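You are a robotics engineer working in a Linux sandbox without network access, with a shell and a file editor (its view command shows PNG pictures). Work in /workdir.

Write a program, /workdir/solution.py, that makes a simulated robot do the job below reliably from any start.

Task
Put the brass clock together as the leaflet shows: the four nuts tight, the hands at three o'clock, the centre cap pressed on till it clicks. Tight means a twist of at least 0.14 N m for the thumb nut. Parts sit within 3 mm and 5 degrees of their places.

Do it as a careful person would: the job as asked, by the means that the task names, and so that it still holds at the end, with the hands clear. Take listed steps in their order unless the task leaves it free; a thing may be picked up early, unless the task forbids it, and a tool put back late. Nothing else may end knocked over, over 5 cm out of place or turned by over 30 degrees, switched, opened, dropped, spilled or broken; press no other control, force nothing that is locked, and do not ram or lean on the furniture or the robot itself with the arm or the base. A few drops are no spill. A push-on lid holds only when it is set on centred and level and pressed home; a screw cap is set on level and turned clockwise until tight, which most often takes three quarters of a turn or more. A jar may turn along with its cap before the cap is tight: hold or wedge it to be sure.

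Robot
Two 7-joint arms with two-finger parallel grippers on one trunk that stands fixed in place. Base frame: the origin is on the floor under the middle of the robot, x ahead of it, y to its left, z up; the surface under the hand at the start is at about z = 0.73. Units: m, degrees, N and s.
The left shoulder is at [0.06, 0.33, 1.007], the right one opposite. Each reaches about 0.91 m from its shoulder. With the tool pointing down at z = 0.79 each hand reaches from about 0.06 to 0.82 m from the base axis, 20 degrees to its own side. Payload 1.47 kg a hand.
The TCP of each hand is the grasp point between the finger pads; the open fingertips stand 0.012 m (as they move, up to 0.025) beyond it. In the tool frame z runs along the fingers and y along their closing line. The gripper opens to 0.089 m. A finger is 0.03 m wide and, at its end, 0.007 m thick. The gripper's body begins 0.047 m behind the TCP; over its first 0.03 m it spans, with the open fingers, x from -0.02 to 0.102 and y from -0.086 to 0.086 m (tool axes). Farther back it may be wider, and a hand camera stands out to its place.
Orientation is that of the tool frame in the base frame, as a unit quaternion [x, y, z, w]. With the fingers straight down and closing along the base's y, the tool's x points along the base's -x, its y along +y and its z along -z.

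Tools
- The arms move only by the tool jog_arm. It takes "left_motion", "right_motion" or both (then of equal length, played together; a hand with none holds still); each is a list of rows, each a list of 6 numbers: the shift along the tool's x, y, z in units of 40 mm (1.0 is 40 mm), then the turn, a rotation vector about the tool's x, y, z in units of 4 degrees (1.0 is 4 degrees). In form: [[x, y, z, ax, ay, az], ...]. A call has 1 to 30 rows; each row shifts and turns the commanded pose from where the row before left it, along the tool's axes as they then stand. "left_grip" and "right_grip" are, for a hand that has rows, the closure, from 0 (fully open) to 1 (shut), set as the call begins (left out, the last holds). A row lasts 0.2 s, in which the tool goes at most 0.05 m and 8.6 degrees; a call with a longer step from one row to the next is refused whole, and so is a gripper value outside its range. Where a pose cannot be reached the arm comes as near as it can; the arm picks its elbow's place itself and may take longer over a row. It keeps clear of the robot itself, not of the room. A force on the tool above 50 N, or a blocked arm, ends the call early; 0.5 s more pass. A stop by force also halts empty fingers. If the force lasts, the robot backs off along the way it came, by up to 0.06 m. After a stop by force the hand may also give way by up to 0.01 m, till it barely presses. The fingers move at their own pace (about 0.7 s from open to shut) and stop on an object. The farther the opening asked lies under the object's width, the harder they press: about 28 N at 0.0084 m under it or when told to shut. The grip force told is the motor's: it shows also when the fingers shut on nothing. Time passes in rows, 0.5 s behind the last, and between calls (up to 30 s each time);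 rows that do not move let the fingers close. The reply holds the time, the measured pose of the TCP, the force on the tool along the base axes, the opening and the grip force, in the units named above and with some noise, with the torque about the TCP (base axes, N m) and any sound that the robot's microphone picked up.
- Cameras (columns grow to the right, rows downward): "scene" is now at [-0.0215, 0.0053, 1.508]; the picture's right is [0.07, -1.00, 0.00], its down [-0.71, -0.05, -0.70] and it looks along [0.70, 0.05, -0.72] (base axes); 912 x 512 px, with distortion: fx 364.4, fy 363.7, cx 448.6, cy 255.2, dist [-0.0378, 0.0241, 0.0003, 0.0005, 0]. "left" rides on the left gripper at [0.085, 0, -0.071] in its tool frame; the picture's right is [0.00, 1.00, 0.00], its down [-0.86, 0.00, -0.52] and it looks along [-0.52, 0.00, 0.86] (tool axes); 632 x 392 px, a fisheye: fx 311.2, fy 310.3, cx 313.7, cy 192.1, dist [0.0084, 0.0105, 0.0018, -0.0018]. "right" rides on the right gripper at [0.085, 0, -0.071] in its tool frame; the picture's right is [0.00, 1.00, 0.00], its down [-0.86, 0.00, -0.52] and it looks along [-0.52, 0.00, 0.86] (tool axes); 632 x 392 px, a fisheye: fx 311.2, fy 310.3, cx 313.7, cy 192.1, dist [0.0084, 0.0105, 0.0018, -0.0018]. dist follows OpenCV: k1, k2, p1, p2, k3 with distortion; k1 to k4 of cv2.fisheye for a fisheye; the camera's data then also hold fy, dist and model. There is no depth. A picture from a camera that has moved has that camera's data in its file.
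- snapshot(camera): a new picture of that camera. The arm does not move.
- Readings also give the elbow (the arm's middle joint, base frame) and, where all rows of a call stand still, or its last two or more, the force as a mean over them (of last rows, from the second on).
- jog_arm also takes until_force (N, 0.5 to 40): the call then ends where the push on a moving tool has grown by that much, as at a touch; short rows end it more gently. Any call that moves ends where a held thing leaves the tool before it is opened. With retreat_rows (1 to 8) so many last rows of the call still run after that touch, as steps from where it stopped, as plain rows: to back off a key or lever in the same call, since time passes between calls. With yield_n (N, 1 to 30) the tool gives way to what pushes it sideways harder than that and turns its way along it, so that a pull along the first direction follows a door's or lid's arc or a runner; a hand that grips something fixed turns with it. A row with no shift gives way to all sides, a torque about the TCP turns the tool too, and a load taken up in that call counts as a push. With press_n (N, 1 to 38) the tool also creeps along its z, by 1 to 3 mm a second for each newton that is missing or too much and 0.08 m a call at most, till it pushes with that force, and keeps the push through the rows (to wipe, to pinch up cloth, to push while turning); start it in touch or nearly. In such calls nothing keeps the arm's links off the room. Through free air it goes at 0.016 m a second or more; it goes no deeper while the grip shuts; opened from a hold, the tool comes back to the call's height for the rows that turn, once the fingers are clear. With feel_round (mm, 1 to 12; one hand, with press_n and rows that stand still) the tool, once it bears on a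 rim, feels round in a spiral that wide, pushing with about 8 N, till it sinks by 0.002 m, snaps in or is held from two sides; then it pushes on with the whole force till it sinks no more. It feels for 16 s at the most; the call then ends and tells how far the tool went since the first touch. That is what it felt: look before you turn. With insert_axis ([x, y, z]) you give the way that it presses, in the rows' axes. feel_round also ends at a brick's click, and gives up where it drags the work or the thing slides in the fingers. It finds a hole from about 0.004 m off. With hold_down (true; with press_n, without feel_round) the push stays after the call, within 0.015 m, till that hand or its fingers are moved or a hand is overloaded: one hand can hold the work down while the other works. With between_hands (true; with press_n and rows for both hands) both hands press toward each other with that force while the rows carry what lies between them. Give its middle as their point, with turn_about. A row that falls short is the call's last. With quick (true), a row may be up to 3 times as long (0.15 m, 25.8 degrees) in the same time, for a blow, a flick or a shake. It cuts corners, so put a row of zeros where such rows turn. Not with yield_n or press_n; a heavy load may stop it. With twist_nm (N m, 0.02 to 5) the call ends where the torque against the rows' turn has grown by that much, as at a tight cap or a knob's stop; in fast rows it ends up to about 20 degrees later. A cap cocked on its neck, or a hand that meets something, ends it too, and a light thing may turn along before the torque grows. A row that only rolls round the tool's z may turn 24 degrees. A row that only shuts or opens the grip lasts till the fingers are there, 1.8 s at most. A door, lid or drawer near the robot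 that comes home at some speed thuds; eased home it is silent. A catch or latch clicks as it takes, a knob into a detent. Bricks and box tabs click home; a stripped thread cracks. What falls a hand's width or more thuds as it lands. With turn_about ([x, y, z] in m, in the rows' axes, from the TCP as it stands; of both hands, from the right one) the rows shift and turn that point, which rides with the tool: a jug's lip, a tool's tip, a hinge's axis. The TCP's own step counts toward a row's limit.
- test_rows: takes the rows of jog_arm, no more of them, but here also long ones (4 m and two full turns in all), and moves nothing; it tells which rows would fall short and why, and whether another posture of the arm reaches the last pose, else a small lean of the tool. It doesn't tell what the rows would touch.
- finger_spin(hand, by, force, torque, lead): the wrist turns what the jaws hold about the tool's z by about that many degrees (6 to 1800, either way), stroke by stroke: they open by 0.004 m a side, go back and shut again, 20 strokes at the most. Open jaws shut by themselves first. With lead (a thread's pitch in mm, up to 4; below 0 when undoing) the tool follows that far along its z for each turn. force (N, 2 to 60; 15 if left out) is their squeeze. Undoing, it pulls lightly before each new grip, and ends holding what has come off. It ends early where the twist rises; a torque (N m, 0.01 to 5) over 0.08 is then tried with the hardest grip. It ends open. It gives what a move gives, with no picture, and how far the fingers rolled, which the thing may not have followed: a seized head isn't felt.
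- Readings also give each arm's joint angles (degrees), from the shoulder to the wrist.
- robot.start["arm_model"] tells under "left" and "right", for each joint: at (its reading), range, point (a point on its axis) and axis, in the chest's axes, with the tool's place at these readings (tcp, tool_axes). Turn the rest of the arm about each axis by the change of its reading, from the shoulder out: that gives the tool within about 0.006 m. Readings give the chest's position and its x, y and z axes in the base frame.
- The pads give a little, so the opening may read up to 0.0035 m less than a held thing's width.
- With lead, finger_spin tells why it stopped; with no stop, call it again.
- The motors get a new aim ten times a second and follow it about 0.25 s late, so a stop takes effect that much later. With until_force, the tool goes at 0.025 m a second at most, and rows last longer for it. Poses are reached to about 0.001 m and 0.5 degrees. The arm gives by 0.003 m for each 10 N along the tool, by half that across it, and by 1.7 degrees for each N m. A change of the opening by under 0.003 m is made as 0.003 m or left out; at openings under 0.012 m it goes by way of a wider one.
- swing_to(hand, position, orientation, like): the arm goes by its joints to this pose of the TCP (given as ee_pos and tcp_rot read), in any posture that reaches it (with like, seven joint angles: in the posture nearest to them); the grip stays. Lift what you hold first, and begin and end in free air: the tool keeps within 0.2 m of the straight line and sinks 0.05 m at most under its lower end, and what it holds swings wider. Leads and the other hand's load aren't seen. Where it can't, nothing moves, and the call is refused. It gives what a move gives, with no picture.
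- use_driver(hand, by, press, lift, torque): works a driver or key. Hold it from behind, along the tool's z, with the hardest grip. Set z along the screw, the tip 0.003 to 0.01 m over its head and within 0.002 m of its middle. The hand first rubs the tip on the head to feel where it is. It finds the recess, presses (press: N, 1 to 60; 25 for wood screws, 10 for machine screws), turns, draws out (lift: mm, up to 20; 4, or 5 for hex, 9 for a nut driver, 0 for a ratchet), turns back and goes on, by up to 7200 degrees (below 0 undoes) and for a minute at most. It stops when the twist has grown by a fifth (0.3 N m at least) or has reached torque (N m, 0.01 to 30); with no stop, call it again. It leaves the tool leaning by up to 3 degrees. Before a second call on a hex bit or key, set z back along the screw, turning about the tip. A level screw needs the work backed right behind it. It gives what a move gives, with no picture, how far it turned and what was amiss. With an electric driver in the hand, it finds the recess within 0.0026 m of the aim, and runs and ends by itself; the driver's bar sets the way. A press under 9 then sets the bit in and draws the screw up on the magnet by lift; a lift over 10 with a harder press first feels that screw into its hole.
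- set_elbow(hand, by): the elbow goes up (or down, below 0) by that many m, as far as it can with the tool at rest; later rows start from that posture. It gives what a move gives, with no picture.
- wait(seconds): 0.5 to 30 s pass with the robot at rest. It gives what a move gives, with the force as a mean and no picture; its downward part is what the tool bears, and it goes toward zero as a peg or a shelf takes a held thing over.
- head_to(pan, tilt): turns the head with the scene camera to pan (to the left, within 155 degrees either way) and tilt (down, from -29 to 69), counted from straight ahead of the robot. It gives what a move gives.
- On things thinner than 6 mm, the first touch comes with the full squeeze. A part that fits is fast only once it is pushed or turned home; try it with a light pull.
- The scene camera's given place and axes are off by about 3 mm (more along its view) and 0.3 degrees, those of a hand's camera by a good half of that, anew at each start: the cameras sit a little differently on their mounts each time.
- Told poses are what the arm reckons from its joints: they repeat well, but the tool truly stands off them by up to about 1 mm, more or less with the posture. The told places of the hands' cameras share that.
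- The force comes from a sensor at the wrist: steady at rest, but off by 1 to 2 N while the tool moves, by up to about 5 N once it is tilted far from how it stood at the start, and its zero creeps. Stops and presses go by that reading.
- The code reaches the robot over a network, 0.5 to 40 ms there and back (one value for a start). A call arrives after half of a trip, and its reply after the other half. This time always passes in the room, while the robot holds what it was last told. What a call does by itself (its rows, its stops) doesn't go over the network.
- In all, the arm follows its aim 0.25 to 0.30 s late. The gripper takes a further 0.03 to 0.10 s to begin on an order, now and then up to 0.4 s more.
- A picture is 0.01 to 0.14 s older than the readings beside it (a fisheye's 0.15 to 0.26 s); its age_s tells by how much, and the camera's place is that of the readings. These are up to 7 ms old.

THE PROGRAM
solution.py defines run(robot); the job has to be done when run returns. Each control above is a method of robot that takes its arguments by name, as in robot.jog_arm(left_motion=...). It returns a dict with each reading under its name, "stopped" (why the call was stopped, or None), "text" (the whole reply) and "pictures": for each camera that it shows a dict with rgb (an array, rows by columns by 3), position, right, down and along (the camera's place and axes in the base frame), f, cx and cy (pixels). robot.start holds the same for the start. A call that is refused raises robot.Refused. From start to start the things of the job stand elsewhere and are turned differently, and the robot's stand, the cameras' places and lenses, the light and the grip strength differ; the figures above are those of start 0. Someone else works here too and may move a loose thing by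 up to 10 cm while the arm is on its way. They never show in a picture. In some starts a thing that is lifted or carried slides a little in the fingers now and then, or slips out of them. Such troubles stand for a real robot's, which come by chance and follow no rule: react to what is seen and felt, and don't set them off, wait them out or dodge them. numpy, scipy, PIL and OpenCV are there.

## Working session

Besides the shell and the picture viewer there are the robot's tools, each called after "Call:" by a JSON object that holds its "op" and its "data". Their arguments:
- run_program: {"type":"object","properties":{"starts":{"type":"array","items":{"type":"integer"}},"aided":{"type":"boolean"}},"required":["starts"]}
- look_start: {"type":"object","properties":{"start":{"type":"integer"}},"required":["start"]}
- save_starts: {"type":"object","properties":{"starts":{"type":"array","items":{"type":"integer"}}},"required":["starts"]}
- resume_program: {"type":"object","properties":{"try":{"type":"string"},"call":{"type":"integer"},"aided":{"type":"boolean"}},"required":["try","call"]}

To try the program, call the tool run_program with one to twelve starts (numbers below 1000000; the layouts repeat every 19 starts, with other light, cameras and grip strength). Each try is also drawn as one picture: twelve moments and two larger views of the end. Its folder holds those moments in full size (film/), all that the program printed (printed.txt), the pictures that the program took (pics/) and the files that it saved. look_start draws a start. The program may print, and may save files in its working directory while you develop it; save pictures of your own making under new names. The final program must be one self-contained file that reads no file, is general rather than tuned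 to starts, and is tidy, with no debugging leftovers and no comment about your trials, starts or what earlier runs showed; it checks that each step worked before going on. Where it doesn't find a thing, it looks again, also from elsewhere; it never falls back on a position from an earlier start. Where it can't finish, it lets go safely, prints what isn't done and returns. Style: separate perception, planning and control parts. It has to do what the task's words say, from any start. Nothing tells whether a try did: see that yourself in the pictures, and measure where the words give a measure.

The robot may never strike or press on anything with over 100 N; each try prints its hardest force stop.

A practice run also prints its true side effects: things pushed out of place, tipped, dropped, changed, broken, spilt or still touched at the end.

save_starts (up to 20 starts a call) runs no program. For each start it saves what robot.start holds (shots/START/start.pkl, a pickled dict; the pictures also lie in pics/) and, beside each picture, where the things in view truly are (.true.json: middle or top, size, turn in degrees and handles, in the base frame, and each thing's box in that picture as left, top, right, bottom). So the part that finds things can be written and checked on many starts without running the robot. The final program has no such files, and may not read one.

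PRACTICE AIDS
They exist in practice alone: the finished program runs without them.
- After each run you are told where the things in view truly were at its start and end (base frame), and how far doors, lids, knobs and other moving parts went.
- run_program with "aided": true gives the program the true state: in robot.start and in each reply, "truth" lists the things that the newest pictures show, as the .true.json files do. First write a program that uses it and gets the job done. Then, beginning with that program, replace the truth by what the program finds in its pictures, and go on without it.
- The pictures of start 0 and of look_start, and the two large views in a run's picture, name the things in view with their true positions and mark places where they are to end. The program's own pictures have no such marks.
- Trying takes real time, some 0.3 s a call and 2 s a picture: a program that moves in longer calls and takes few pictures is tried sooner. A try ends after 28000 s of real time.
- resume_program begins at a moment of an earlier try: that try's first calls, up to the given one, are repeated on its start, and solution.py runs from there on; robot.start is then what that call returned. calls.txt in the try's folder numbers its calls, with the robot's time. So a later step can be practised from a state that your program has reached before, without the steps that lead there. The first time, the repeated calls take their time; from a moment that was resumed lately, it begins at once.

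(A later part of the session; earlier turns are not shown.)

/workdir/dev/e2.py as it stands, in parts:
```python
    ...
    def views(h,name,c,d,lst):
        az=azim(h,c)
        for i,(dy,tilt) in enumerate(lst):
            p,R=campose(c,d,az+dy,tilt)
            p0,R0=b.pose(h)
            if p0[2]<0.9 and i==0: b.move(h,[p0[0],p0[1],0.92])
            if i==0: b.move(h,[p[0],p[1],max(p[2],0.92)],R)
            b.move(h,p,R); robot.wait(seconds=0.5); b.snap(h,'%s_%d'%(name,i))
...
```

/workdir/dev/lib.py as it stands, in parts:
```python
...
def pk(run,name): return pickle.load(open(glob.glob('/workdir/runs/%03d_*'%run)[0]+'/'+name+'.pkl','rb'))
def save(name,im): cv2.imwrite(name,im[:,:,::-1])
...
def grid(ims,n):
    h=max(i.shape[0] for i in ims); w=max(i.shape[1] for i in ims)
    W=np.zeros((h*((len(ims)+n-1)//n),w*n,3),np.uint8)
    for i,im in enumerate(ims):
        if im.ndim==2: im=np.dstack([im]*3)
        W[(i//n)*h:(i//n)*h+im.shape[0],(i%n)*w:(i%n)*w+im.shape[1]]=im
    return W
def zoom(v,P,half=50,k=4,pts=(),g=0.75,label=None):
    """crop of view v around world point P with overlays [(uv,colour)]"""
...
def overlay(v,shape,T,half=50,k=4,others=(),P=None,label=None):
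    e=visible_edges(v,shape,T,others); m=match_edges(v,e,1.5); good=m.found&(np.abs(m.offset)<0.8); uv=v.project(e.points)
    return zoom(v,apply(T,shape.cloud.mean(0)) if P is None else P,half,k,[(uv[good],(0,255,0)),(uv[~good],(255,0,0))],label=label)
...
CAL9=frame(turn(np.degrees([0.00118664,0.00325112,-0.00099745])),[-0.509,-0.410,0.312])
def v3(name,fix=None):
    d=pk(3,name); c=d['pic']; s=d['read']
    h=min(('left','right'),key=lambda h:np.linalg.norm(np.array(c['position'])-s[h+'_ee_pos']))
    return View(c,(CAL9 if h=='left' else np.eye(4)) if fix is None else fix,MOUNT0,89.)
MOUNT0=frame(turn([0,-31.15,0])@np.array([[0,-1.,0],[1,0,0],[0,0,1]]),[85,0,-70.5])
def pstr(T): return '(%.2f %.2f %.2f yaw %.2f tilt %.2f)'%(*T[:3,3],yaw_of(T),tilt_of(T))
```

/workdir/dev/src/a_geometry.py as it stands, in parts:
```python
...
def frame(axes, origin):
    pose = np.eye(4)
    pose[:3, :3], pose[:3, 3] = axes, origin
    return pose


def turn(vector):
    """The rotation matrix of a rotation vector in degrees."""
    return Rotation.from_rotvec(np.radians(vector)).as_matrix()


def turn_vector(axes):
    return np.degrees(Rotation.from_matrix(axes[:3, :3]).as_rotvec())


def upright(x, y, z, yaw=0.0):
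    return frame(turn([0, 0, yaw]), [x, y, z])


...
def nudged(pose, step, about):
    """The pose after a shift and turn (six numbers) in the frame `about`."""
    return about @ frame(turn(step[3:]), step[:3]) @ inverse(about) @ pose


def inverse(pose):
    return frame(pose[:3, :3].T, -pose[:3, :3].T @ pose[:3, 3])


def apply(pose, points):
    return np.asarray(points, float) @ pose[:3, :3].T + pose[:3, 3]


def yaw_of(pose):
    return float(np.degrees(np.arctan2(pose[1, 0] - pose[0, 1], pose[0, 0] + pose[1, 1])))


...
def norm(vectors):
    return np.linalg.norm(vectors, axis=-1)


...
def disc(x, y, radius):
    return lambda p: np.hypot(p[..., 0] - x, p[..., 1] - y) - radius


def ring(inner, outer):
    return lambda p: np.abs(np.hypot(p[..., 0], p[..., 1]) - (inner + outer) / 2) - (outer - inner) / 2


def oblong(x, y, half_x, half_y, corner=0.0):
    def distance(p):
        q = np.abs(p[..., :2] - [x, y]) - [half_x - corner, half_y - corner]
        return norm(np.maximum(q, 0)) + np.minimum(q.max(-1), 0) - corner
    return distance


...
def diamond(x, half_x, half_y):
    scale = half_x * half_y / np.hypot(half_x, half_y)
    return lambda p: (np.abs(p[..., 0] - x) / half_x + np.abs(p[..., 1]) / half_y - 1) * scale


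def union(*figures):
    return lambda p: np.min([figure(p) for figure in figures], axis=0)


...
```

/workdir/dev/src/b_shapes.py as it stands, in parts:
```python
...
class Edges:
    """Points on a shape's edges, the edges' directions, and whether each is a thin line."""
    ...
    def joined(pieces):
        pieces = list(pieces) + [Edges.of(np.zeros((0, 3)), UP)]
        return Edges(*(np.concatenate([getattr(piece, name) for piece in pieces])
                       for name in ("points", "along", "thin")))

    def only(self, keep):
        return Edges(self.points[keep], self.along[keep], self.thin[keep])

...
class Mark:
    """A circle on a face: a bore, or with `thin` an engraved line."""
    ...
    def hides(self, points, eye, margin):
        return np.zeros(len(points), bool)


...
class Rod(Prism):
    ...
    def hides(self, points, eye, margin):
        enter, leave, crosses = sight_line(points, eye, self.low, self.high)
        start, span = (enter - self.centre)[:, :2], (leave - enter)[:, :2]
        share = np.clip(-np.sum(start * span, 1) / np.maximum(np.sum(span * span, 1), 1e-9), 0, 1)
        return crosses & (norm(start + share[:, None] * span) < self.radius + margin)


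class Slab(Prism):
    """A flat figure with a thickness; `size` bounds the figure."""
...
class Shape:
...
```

View /workdir/pics/a.png

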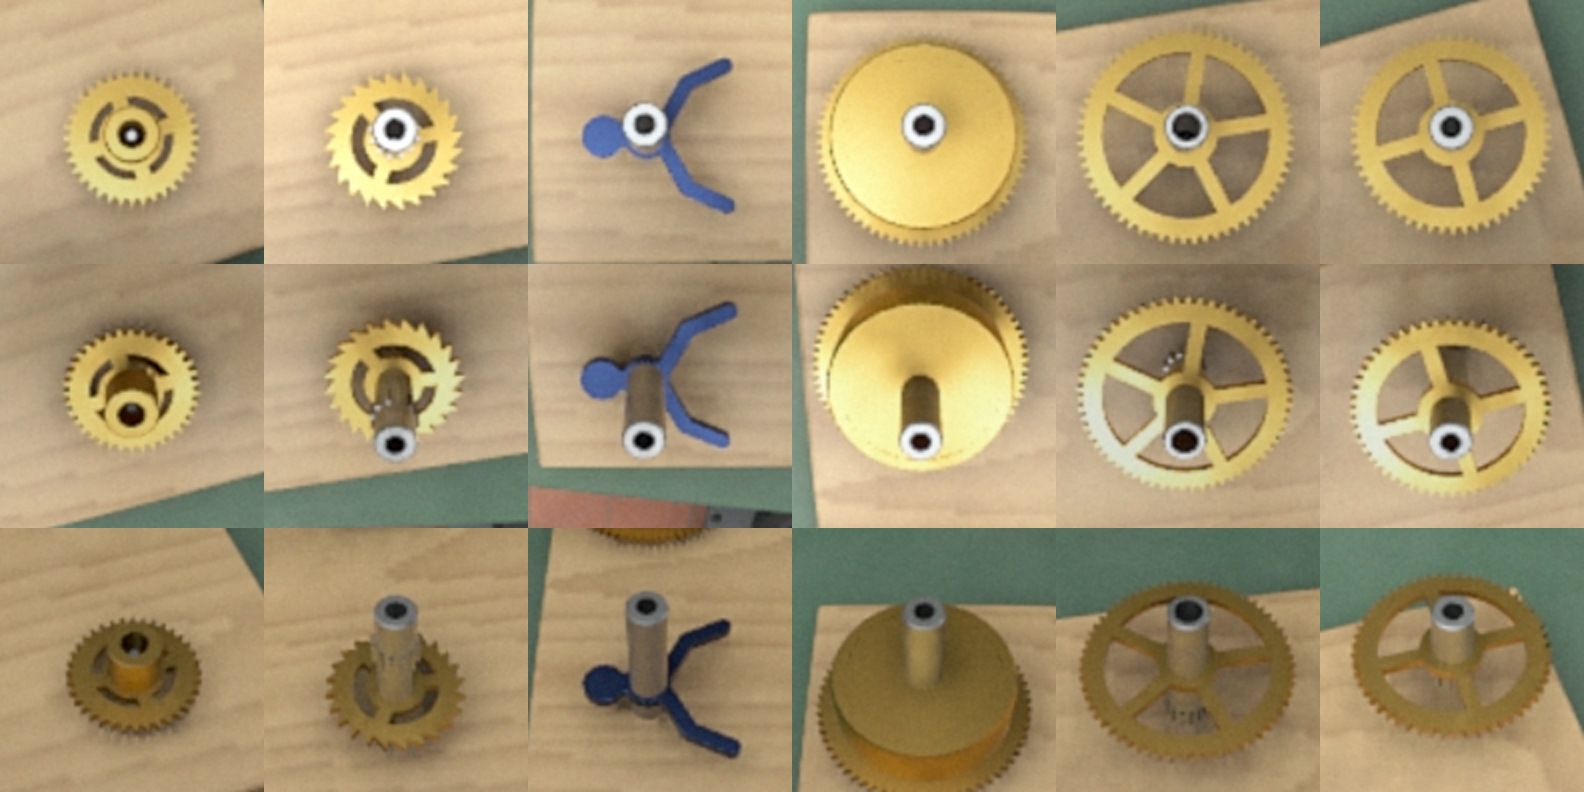

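```bash
cd /workdir/dev/src; ls
cat > c_kit.py <<'EOF'
# =============================================================================
# The kit.  The clock's frame: on the back plate's face at the centre pin,
# x toward twelve o'clock.  A part's frame: under its middle.
# =============================================================================

TABLE_Z = 730.0
TRAY_HEIGHT, BACK_HEIGHT, STAND_HEIGHT = 14.0, 16.0, 18.0

BARREL_PIN, MEDIUM_PIN, ESCAPE_PIN, ANCHOR_PIN = (-30.9, 17.55), (12.4, -29.9), (33.6, -9.6), (42.9, 22.0)
WHEEL_PINS = (BARREL_PIN, MEDIUM_PIN, ESCAPE_PIN, ANCHOR_PIN)
STUDS = ((62.0, 58.0), (62.0, -58.0), (-62.0, 58.0), (-62.0, -58.0))
DIAL_FEET = ((44.6, 4.0), (-15.2, 41.6), (-15.2, -41.4))
PIN_TIP, STUD_TIP, CENTRE_SHOULDER, CENTRE_TIP = 48.0, 56.0, 82.0, 90.0

BACK_PLATE = Shape(
    Slab(union(oblong(0, 0, 75, 70, 10), disc(72.5, 0, 17)), 95, -6, 0, "top", 4.0),
    Mark(29.7, 0, *BARREL_PIN, thin=True), Mark(26.7, 0, thin=True),
    Mark(23.8, 0, *MEDIUM_PIN, thin=True), Mark(17.2, 0, *ESCAPE_PIN, thin=True),
    Rod(2.5, 0, CENTRE_SHOULDER, show="sides"), Rod(1.5, CENTRE_SHOULDER, CENTRE_TIP, show=""),
    *(Rod(1.75, 0, PIN_TIP, *pin, show="") for pin in WHEEL_PINS),
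    *(Rod(2.7, 0, STUD_TIP, *stud, show="sides") for stud in STUDS))


def arbor(bore, *solids, bare_from):
    """A wheel on its steel tube."""
    return Shape(Rod(4.5, 0, bare_from, show=""), Rod(4.5, bare_from, 45), Mark(bore, 45), *solids)


BARREL = arbor(2.3, Rod(29.3, 5.5, 8.5, show="outline"), Rod(24, 8.5, 19, show="top"), bare_from=19)
LARGE_WHEEL = arbor(3.1, Slab(ring(21.2, 26.3), 30, 22.5, 24.5), Rod(7, 22.5, 24.5, show=""), bare_from=24.5)
MEDIUM_WHEEL = arbor(2.3, Slab(ring(18.3, 23.5), 30, 29, 31), Rod(7, 29, 31, show=""), bare_from=31)
ESCAPE_WHEEL = arbor(2.3, Slab(ring(10.5, 16), 20, 7, 9), Rod(6, 28, 33, show=""), bare_from=33)
ANCHOR = arbor(2.3, Slab(union(disc(0, 0, 6.5), disc(-12, 0, 6),
                               *(bar((3, 3 * side), (11.5, 14.5 * side), 4.4) for side in (-1, 1)),
                               *(bar((11.5, 14.5 * side), (22, 19.5 * side), 4.4) for side in (-1, 1))),
                         30, 7, 9.5, spacing=1.5), bare_from=9.5)
HOUR_WHEEL = Shape(Rod(15.3, 2, 4.5, show="outline"), Rod(6, 0, 16), Mark(3.1, 16))
PILLAR = Shape(Rod(8, 0, 4, show="outline"), Rod(6.5, 4, 42, show=""), Rod(8, 42, 46, show="top"), Mark(3.1, 46))
NUT = Shape(Rod(10.5, 0, 12, show="top foot"), Mark(3.0, 12))
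HOUR_HAND = Shape(Rod(7, 0, 8, show="top foot"), Mark(2.9, 8),
                  Slab(union(bar((0, 0), (25, 0), 3), diamond(29, 8, 4.7)), 45, 1, 2.5, spacing=1.5))
MINUTE_HAND = Shape(Rod(7, 0, 8, show="top foot"), Mark(2.9, 8), Slab(bar((0, 0), (49, 0), 2.5), 55, 1, 2.5, spacing=1.5))
CAP = Shape(Rod(7, 0, 12, show="outline sides"))

FRONT_PLATE = Shape(
    Slab(cut(union(ring(38.5, 50), disc(0, 0, 11.3), disc(76, 0, 12), bar((45, 0), (76, 0), 10),
                   *(union(disc(*stud, 11), bar((0, 0), stud, 12)) for stud in STUDS),
                   *(disc(*pin, 9) for pin in WHEEL_PINS)),
             disc(0, 0, 3.3), *(disc(*stud, 3.2) for stud in STUDS), *(disc(*pin, 2.6) for pin in WHEEL_PINS)),
         95, 0, 4),
    Rod(6.3, 4, 8, -16, -15, show=""))
DIAL = Shape(Slab(ring(35, 54.5), 60, 15, 18), *(Rod(2, 0, 15, *foot, show="") for foot in DIAL_FEET))

WHEEL_TRAY = Shape(Slab(oblong(0, 0, 85, 125), 130, -TRAY_HEIGHT, 0, "top", 5.0))
FITTINGS_TRAY = Shape(Slab(oblong(0, 0, 55, 140), 145, -TRAY_HEIGHT, 0, "top", 5.0))


# -----------------------------------------------------------------------------
# The gripper, in the tool's frame
# -----------------------------------------------------------------------------

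FULL_OPENING = 88.9
PAD_HALF_WIDTH = 15.0


def fingertip(opening):
    """How far the fingertips stand beyond the TCP."""
    return float(np.interp(opening, [0, 10, 16, 22, 31, 44.5, 65, 89], [24.5, 25.4, 25.4, 25.2, 24.9, 23.9, 20.3, 12.5]))


def gripper_boxes(opening):
    """Boxes, as rows of lowest and highest corner, that hold the gripper."""
    inner, tip = opening / 2, fingertip(opening)
    finger = [[[-15, inner, tip - 40], [15, inner + 7, tip]],
              [[-8, inner + 7, tip - 40], [8, inner + 13, tip - 9]],
              [[-14, inner + 3, tip - 54], [14, inner + 20, tip - 38]],
              [[-14, min(inner + 4, 22), -47], [14, inner + 20, tip - 54]],
              [[-8, inner + 20, tip - 62], [8, inner + 34, tip - 46]],
              [[-8, inner + 20, -78], [8, min(inner + 54, 87), tip - 55]]]
    mirrored = [[[x0, -y1, z0], [x1, -y0, z1]] for (x0, y0, z0), (x1, y1, z1) in finger]
    body = [[[-22, -54, -75], [26, 54, -46]], [[-58, -54, -200], [36, 54, -72]], [[60, -25, -120], [103, 25, -56]]]
    return np.array(finger + mirrored + body, float)


EOF
cat > d_perception.py <<'EOF'
# =============================================================================
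# Perception
# =============================================================================

class View:
    """A hand camera's picture.  `mount` is the camera's told pose on the tool, `fix` corrects that pose."""

    def __init__(self, picture, fix, mount, opening):
        axes = Rotation.from_matrix(np.c_[picture["right"], picture["down"], picture["along"]]).as_matrix()
        self.told = frame(axes, 1000 * np.array(picture["position"]))
        self.tool = self.told @ inverse(mount)
        self.fix = fix
        self.rgb = picture["rgb"]
        self.focal = np.array([picture["f"], picture["fy"]])
        self.middle = np.array([picture["cx"], picture["cy"]])
        self.distortion = np.r_[np.array(picture["dist"])[::-1], 1.0]
        self.boxes = gripper_boxes(opening)[:12]
        self.smooth = cv2.GaussianBlur(self.rgb.astype(np.float32), (0, 0), 0.6)
        self.smooth *= 110 / max(np.percentile(self.smooth[::4, ::4].mean(2), 75), 20)
        red, green, blue = cv2.split(np.log(self.smooth + 12))
        self.cues = cv2.merge([(red + green + blue) / 3, 1.5 * (red - green), red - blue])

    @property
    def pose(self):
        return self.told @ self.fix

    @property
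    def eye(self):
        return self.pose[:3, 3]

    def project(self, points):
        local = apply(inverse(self.pose), points)
        off_axis = np.maximum(norm(local[..., :2]), 1e-9)
        angle = np.arctan2(off_axis, local[..., 2])
        scale = angle * np.polyval(self.distortion, angle ** 2) / off_axis
        return local[..., :2] * scale[..., None] * self.focal + self.middle

    def shows(self, points, margin=0.8):
        """Which points lie in the picture and not behind the hand's own fingers."""
        pixels = self.project(points)
        inside = np.all((pixels > 5) & (pixels < np.array(self.rgb.shape[1::-1]) - 6), axis=-1)
        inside &= norm(pixels - self.middle) < 325
        eye = apply(inverse(self.tool), self.eye)
        span = apply(inverse(self.tool), points) - eye
        span = np.where(np.abs(span) < 1e-6, 1e-6, span)
        for low, high in self.boxes:
            first, second = (low - margin - eye) / span, (high + margin - eye) / span
            enter, leave = np.minimum(first, second).max(-1), np.maximum(first, second).min(-1)
            inside &= (enter > leave) | (enter > 1)
        return inside


def sample(image, pixels):
    pixels = pixels.astype(np.float32)
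    return cv2.remap(image, pixels[..., 0], pixels[..., 1], cv2.INTER_CUBIC, borderMode=cv2.BORDER_REPLICATE)


def visible_edges(view, shape, pose, others=()):
    """The shape's edges that the view shows, past the fingers and the other (shape, pose) pairs."""
    edges = shape.edges(apply(inverse(pose), view.eye)).placed(pose)
    edges = edges.only(view.shows(edges.points))
    for other, other_pose in others:
        back = inverse(other_pose)
        edges = edges.only(~other.hides(apply(back, edges.points), apply(back, view.eye), 1.2))
    return edges


@dataclass
class Matches:
    """For each model point: its edge's normal in the picture and how far along it a real edge lies."""
    pixels: np.ndarray
    normal: np.ndarray
    offset: np.ndarray
    strength: np.ndarray
    found: np.ndarray


def match_edges(view, edges, reach):
    pixels = view.project(edges.points)
    along = view.project(edges.points + 0.1 * edges.along) - pixels
    along /= np.maximum(norm(along), 1e-9)[:, None]
    normal = np.c_[along[:, 1], -along[:, 0]]
    if not len(pixels):
        return Matches(pixels, normal, np.zeros(0), np.zeros(0), np.zeros(0, bool))
    steps = np.arange(-reach - 2, reach + 2.01, 0.25)
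    line = pixels[:, None] + steps[:, None] * normal[:, None]
    profile = sum(sample(view.smooth, line + side * along[:, None]) for side in (-0.9, 0, 0.9)) / 3
    change = norm(profile[:, 9:-3] - profile[:, 3:-9])
    gold = profile[..., 0] + profile[..., 1] - profile[..., 2]
    ridge = 2 * gold[:, 6:-6] - gold[:, :-12] - gold[:, 12:]
    response, steps = np.where(edges.thin[:, None], ridge, change), steps[6:-6]
    before, peak, after = response[:, :-2], response[:, 1:-1], response[:, 2:]
    nearness = np.exp(-0.5 * (steps[1:-1] / (0.7 * reach)) ** 2)
    merit = np.where((peak >= before) & (peak > after), np.sqrt(np.maximum(peak, 0)) * nearness, 0)
    pick = np.arange(len(pixels)), merit.argmax(1)
    bend = np.minimum(before[pick] - 2 * peak[pick] + after[pick], -1e-6)
    offset = steps[1:-1][pick[1]] + 0.125 * np.clip((before[pick] - after[pick]) / bend, -1, 1)
    return Matches(pixels, normal, offset, peak[pick], (merit[pick] > 0) & (peak[pick] > 7))


@dataclass
class Fit:
    """A pose, the share of the model's visible edges that the pictures bear out, and their number."""
    pose: np.ndarray
    support: float
    count: int


def support_of(shape, pose, views, others=()):
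    matches = [match_edges(view, visible_edges(view, shape, pose, others), 2.0) for view in views]
    good = np.concatenate([m.found & (np.abs(m.offset) < 0.9) for m in matches])
    return Fit(pose, float(good.mean()) if len(good) else 0.0, len(good))


def edge_weights(matches, reach):
    return (matches.found * np.clip(matches.strength / 30, 0.2, 1)
            / (1 + (matches.offset / (0.3 * reach)) ** 2) ** 2)


def refine(shape, pose, views, freedom, others=(), about=None, prior=None, reaches=(4, 3, 2, 1.5, 1.5)):
    """Fits the shape's edges to the views.

    `freedom` tells how far (three shifts, three turns, in the frame `about`)
    the pose is likely to lie from `prior`.
    """
    prior = pose if prior is None else prior
    about = prior if about is None else about
    start = inverse(about) @ pose @ inverse(prior) @ about
    step = np.r_[start[:3, 3], turn_vector(start)]
    stiffness = np.diag(1 / np.maximum(freedom, 1e-3) ** 2)
    for reach in reaches:
        pose = nudged(prior, step, about)
        normal_matrix, pull = stiffness.copy(), -stiffness @ step
        for view in views:
            edges = visible_edges(view, shape, pose, others)
            matches = match_edges(view, edges, reach)
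            own = apply(inverse(pose), edges.points)
            slopes = np.stack([np.sum((view.project(apply(nudged(prior, step + probe, about), own)) - matches.pixels)
                                      * matches.normal, 1) / 0.01 for probe in 0.01 * np.eye(6)], 1)
            weights = edge_weights(matches, reach) / 0.7 ** 2
            normal_matrix += slopes.T @ (weights[:, None] * slopes)
            pull += slopes.T @ (weights * matches.offset)
        step = step + np.linalg.solve(normal_matrix, pull)
    return support_of(shape, nudged(prior, step, about), views, others)


def direction_map(views, centre, z, ticks):
    """The pictures' edges as they would lie on a level plane: doubled direction, strength up to 1."""
    points = np.stack(np.meshgrid(centre[0] + ticks, centre[1] + ticks, [z], indexing="ij"), -1)[:, :, 0]
    cell = ticks[1] - ticks[0]
    total, weights = np.zeros(points.shape[:2], np.complex64), np.full(points.shape[:2], 1e-9, np.float32)
    for view in views:
        distance = norm(points[::4, ::4] - view.eye)
        weight = view.shows(points[::4, ::4], 2.0) * (200 / distance) ** 4
        if not weight.any():
            continue
        blur = max(0.5, 0.5 * cell * view.focal[0] / distance.min())
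        cues = sample(cv2.GaussianBlur(view.cues, (0, 0), blur), view.project(points))
        cues = cv2.GaussianBlur(cues, (0, 0), 0.7)
        slope = np.gradient(cues, axis=0) + 1j * np.gradient(cues, axis=1)
        direction = (slope * slope).sum(2)
        weight = cv2.resize(weight.astype(np.float32), total.shape)
        total += weight * direction / (np.abs(direction) + 0.035 ** 2)
        weights += weight
    return total / weights


def search(shapes, views, centre, span, yaws=(0.0,), cell=1.0, allowed=None):
    """Slides and turns upright shapes, given as (shape, pose) pairs about `centre`, over the pictures.

    Gives the best pose of the group and its score, from 0 to 1.
    """
    eye = min((view.eye for view in views), key=lambda eye: norm(eye - centre))
    pieces = []
    for yaw in yaws:
        placed = [(shape, upright(*centre, yaw) @ pose) for shape, pose in shapes]
        edges = Edges.joined(shape.edges(apply(inverse(pose), eye)).placed(pose) for shape, pose in placed)
        pieces.append(edges.only(np.abs(edges.along[:, 2]) < 0.5))
    radius = int(max(norm(edges.points[:, :2] - centre[:2]).max() for edges in pieces) / cell) + 3
    half = int(span / cell) + 1
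    size = cv2.getOptimalDFTSize(2 * (radius + half) + 1)
    ticks = (np.arange(size) - radius - half) * cell
    shifts = np.stack(np.meshgrid(*[ticks[radius:radius + 2 * half + 1]] * 2, [0.0], indexing="ij"), -1)[:, :, 0]
    barred = norm(shifts) > span + cell
    if allowed is not None:
        barred |= ~allowed(centre + shifts)
    spectra, best = {}, (upright(*centre), -1.0)
    for yaw, edges in zip(yaws, pieces):
        cells = np.round((edges.points[:, :2] - centre[:2]) / cell).astype(int) + radius
        wanted = -(edges.along[:, 0] + 1j * edges.along[:, 1]) ** 2
        levels, product = np.round(edges.points[:, 2]), 0
        for level in np.unique(levels):
            if level not in spectra:
                spectra[level] = np.fft.fft2(direction_map(views, centre, level, ticks))
            stencil = np.zeros((size, size), np.complex64)
            np.add.at(stencil, tuple(cells[levels == level].T), wanted[levels == level])
            product = product + spectra[level] * np.conj(np.fft.fft2(stencil))
        scores = np.where(barred, -1, np.fft.ifft2(product).real[:2 * half + 1, :2 * half + 1] / len(levels))
        peak = np.unravel_index(scores.argmax(), scores.shape)
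        if scores[peak] > best[1]:
            best = upright(*(centre + shifts[peak]), yaw), float(scores[peak])
    return best


def calibrate(views, shape, pose):
    """The correction of the camera's told pose that makes several views of one level thing agree."""
    def unpack(values):
        return frame(turn(values[3:6]), values[:3]), upright(*values[6:])

    def errors(values):
        fix, pose = unpack(values)
        misses = [values[:3] / 1.5, values[3:6] / 0.2, [(values[8] - height) / 0.1]]
        for view, own, matches in seen:
            view.fix = fix
            moved = np.sum((view.project(apply(pose, own)) - matches.pixels) * matches.normal, 1)
            misses.append((moved - matches.offset) * np.sqrt(edge_weights(matches, reach)) / 0.7)
        return np.concatenate(misses)

    height = pose[2, 3]
    values = np.r_[np.zeros(6), pose[:3, 3], yaw_of(pose)]
    for reach in (5, 4, 3, 2, 1.5, 1.5):
        fix, pose = unpack(values)
        seen = []
        for view in views:
            view.fix = fix
            edges = visible_edges(view, shape, pose)
            seen.append((view, apply(inverse(pose), edges.points), match_edges(view, edges, reach)))
        values = least_squares(errors, values, diff_step=None, x_scale=1.0, max_nfev=4).x
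    fix, pose = unpack(values)
    for view in views:
        view.fix = fix
    return fix, support_of(shape, pose, views)


EOF
cd /workdir; cat > /tmp/t.py <<'EOF'
exec(open('/workdir/dev/lib.py').read())
import time
ims=[]
LEVEL=np.array([5,5,1,0,0,0.])
for n,S,P,yaws in (('hourw',HOUR_WHEEL,(597,226,744),[0]),('esc',ESCAPE_WHEEL,(587,305,744),[0]),('anchor',ANCHOR,(575,391,744),np.arange(-120,-50,4)),('barrel',BARREL,(667,406,744),[0]),('large',LARGE_WHEEL,(679,312,744),[0]),('medium',MEDIUM_WHEEL,(690,228,744),[0])):
    V=[v3('%s_%d'%(n,i)) for i in range(5)]
    t=time.time(); T,s=search([(S,np.eye(4))],V[:1],np.array(P,float),15,yaws,0.5); t1=time.time()
    f=refine(S,T,V,LEVEL+[0,0,0,0,0,5*(len(yaws)>1)]); t2=time.time()
    print(n,pstr(T),'%.2f'%s,pstr(f.pose),'%.2f'%f.support,f.count,'t %.2f %.2f'%(t1-t,t2-t1))
    for i in (0,1,4): ims.append(overlay(V[i],S,f.pose,66,3))
save('pics/a.png',grid([ims[3*j+i] for i in range(3) for j in range(4)],4))
save('pics/b.png',grid([ims[3*j+i] for j in range(4,6) for i in range(3) ],3))
EOF
python /tmp/t.py
```

```text
a_geometry.py
b_shapes.py
hourw (597.50 226.00 744.00 yaw 0.00 tilt 0.00) 0.70 (597.09 226.27 744.32 yaw 0.00 tilt 0.00) 0.71 535 t 0.01 0.05
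esc (586.50 305.00 744.00 yaw 0.00 tilt 0.00) 0.47 (586.57 305.38 744.58 yaw -0.00 tilt 0.00) 0.51 465 t 0.02 0.05
anchor (575.50 395.00 744.00 yaw -84.00 tilt 0.00) 0.91 (575.29 394.94 744.62 yaw -83.18 tilt 0.00) 0.53 839 t 0.06 0.07
barrel (667.00 406.50 744.00 yaw 0.00 tilt 0.00) 0.83 (667.07 406.66 744.04 yaw -0.00 tilt 0.00) 0.67 925 t 0.03 0.07
large (679.00 313.00 744.00 yaw 0.00 tilt 0.00) 0.76 (679.11 312.88 743.83 yaw -0.00 tilt 0.00) 0.71 769 t 0.02 0.06
medium (690.00 228.50 744.00 yaw 0.00 tilt 0.00) 0.77 (689.91 228.52 743.69 yaw 0.00 tilt 0.00) 0.73 683 t 0.02 0.06
```

View /workdir/pics/a.png

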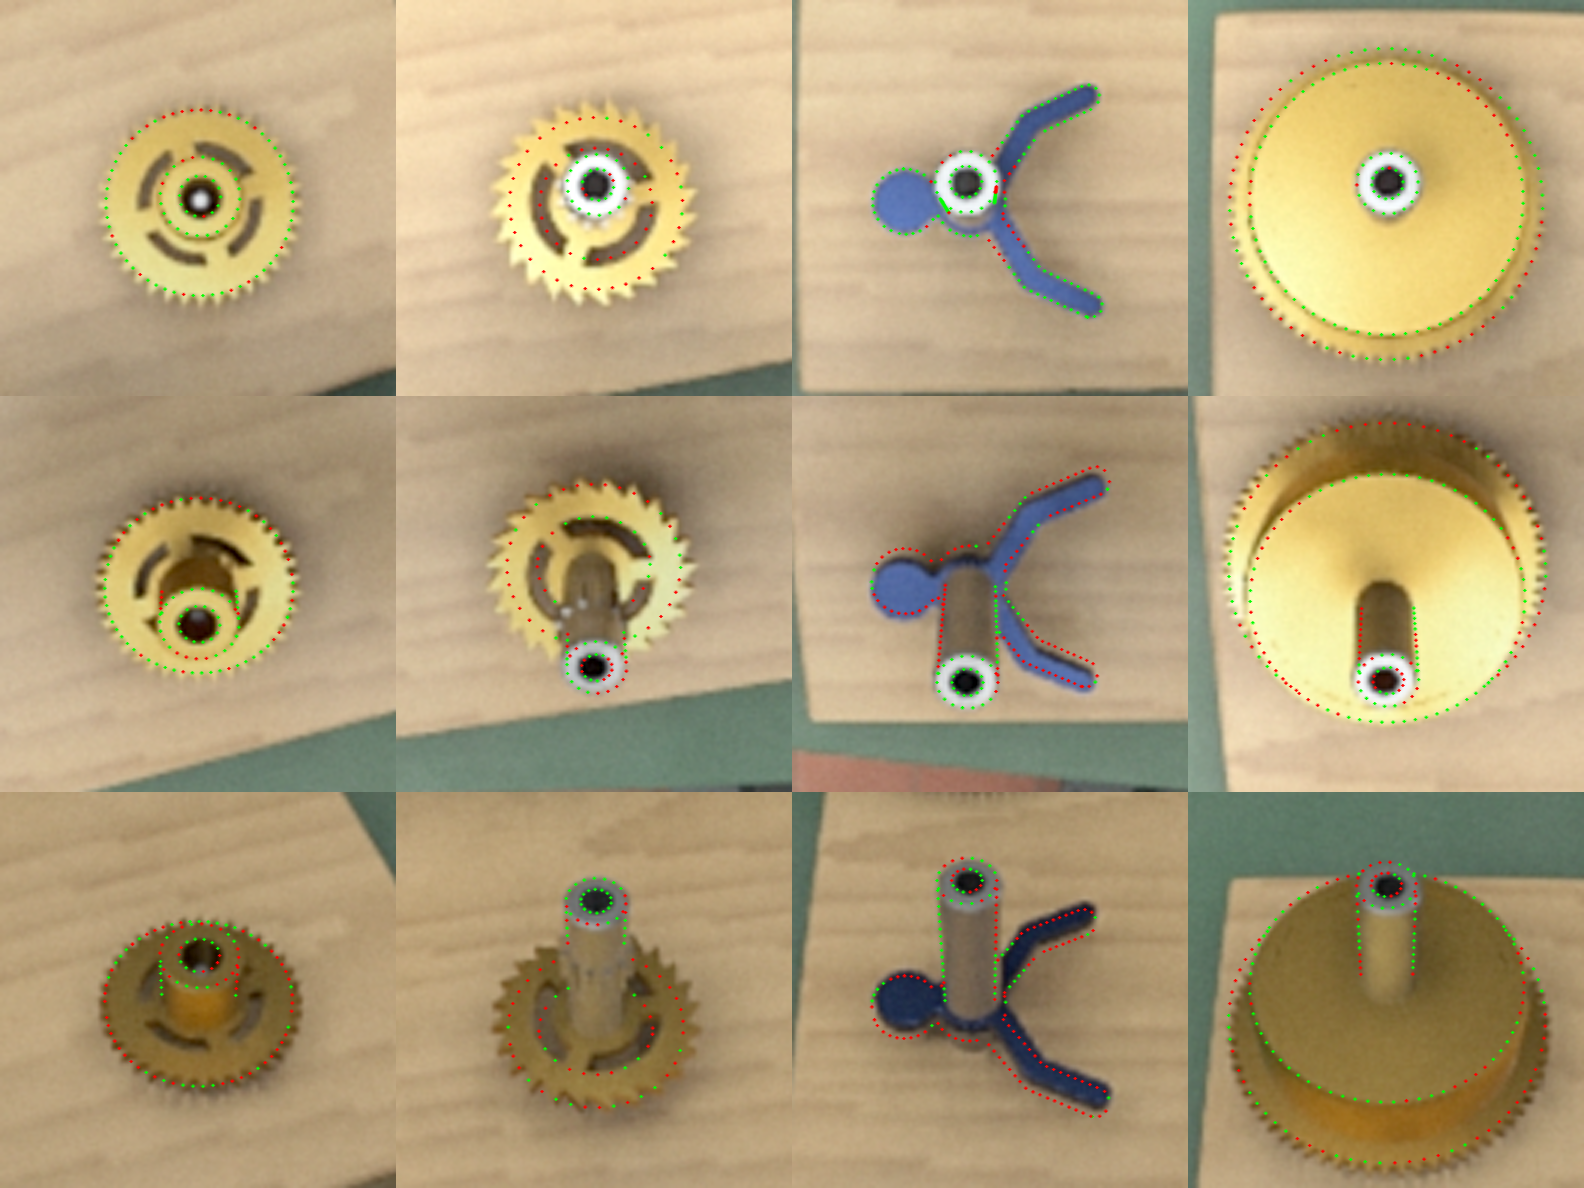

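```bash
cd /workdir; cat > /tmp/t.py <<'EOF'
exec(open('/workdir/dev/lib.py').read())
S=pk(7,'seq'); T=upright(693.5,42.6,745.6,-4)
A=[];B=[]
for d,r1,r2,c,r3 in S:
    v=View(c,CAL9,MOUNT0,89.)
    if not A: T=search([(BACK_PLATE,np.eye(4))],[v],T[:3,3],10,np.arange(-10,5,1.),0.7)[0]
    f=refine(BACK_PLATE,T,[v],[3,3,0,0,0,2]); 
    ee=np.array(r2['left_ee_pos'])*1000
    # plate as found if the ee_pos reading were the true tcp (line of sight about 31 deg)
    e=ee-v.tool[:3,3]; ray=(f.pose[:3,3]-v.eye); ray/=ray[2]
    A.append(np.r_[f.pose[:2,3],yaw_of(f.pose),f.support]); B.append(f.pose[:2,3]+e[:2]-e[2]*ray[:2])
A=np.array(A);B=np.array(B)
print('camera told: sd',A.std(0),'mean',A.mean(0)); print('ee_pos: sd',B.std(0)); print((A-A.mean(0))[:,:3].T)
save('pics/b.png',overlay(v,BACK_PLATE,f.pose,170,3))
ims=[]
for n,P in (('nut',(656,-98,767)),('nut',(598,-101,750)),('hands',(646,-290,748)),('cap',(600,20,736))):
    for i in (0,1,4):
        v=v3('%s_%d'%(n,i))
        if n=='cap': P=search([(CAP,np.eye(4))],[v3('cap_0')],np.array([600,20,730.]),70,[0],0.7)[0][:3,3]+[0,0,5]; print(P)
        ims.append(zoom(v,P,60 if n!='cap' else 30,3 if n!='cap' else 6))
save('pics/a.png',grid([ims[3*j+i] for i in range(3) for j in range(4)],4))
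EOF
python /tmp/t.py
```

```text
camera told: sd [0.1  0.1  0.02 0.01] mean [693.61  42.84  -3.99   0.93]
ee_pos: sd [0.12 0.11]
[[-0.14 -0.12  0.07 -0.08 -0.1  -0.09  0.09  0.1   0.02  0.   -0.01  0.11 -0.16 -0.05  0.22  0.07 -0.1  -0.   -0.03  0.06  0.11  0.02]
 [ 0.15  0.15 -0.15 -0.01  0.08  0.04 -0.05 -0.06 -0.01  0.05 -0.02 -0.   -0.05 -0.1   0.16  0.04 -0.27 -0.07 -0.03  0.16  0.01 -0.01]
 [ 0.01  0.01  0.01  0.01 -0.02 -0.04  0.02 -0.01 -0.03  0.01 -0.01  0.02  0.01  0.    0.02  0.01 -0.02 -0.   -0.02 -0.01  0.02  0.  ]]
[582.5  38.9 735. ]
[582.5  38.9 735. ]
[582.5  38.9 735. ]
```

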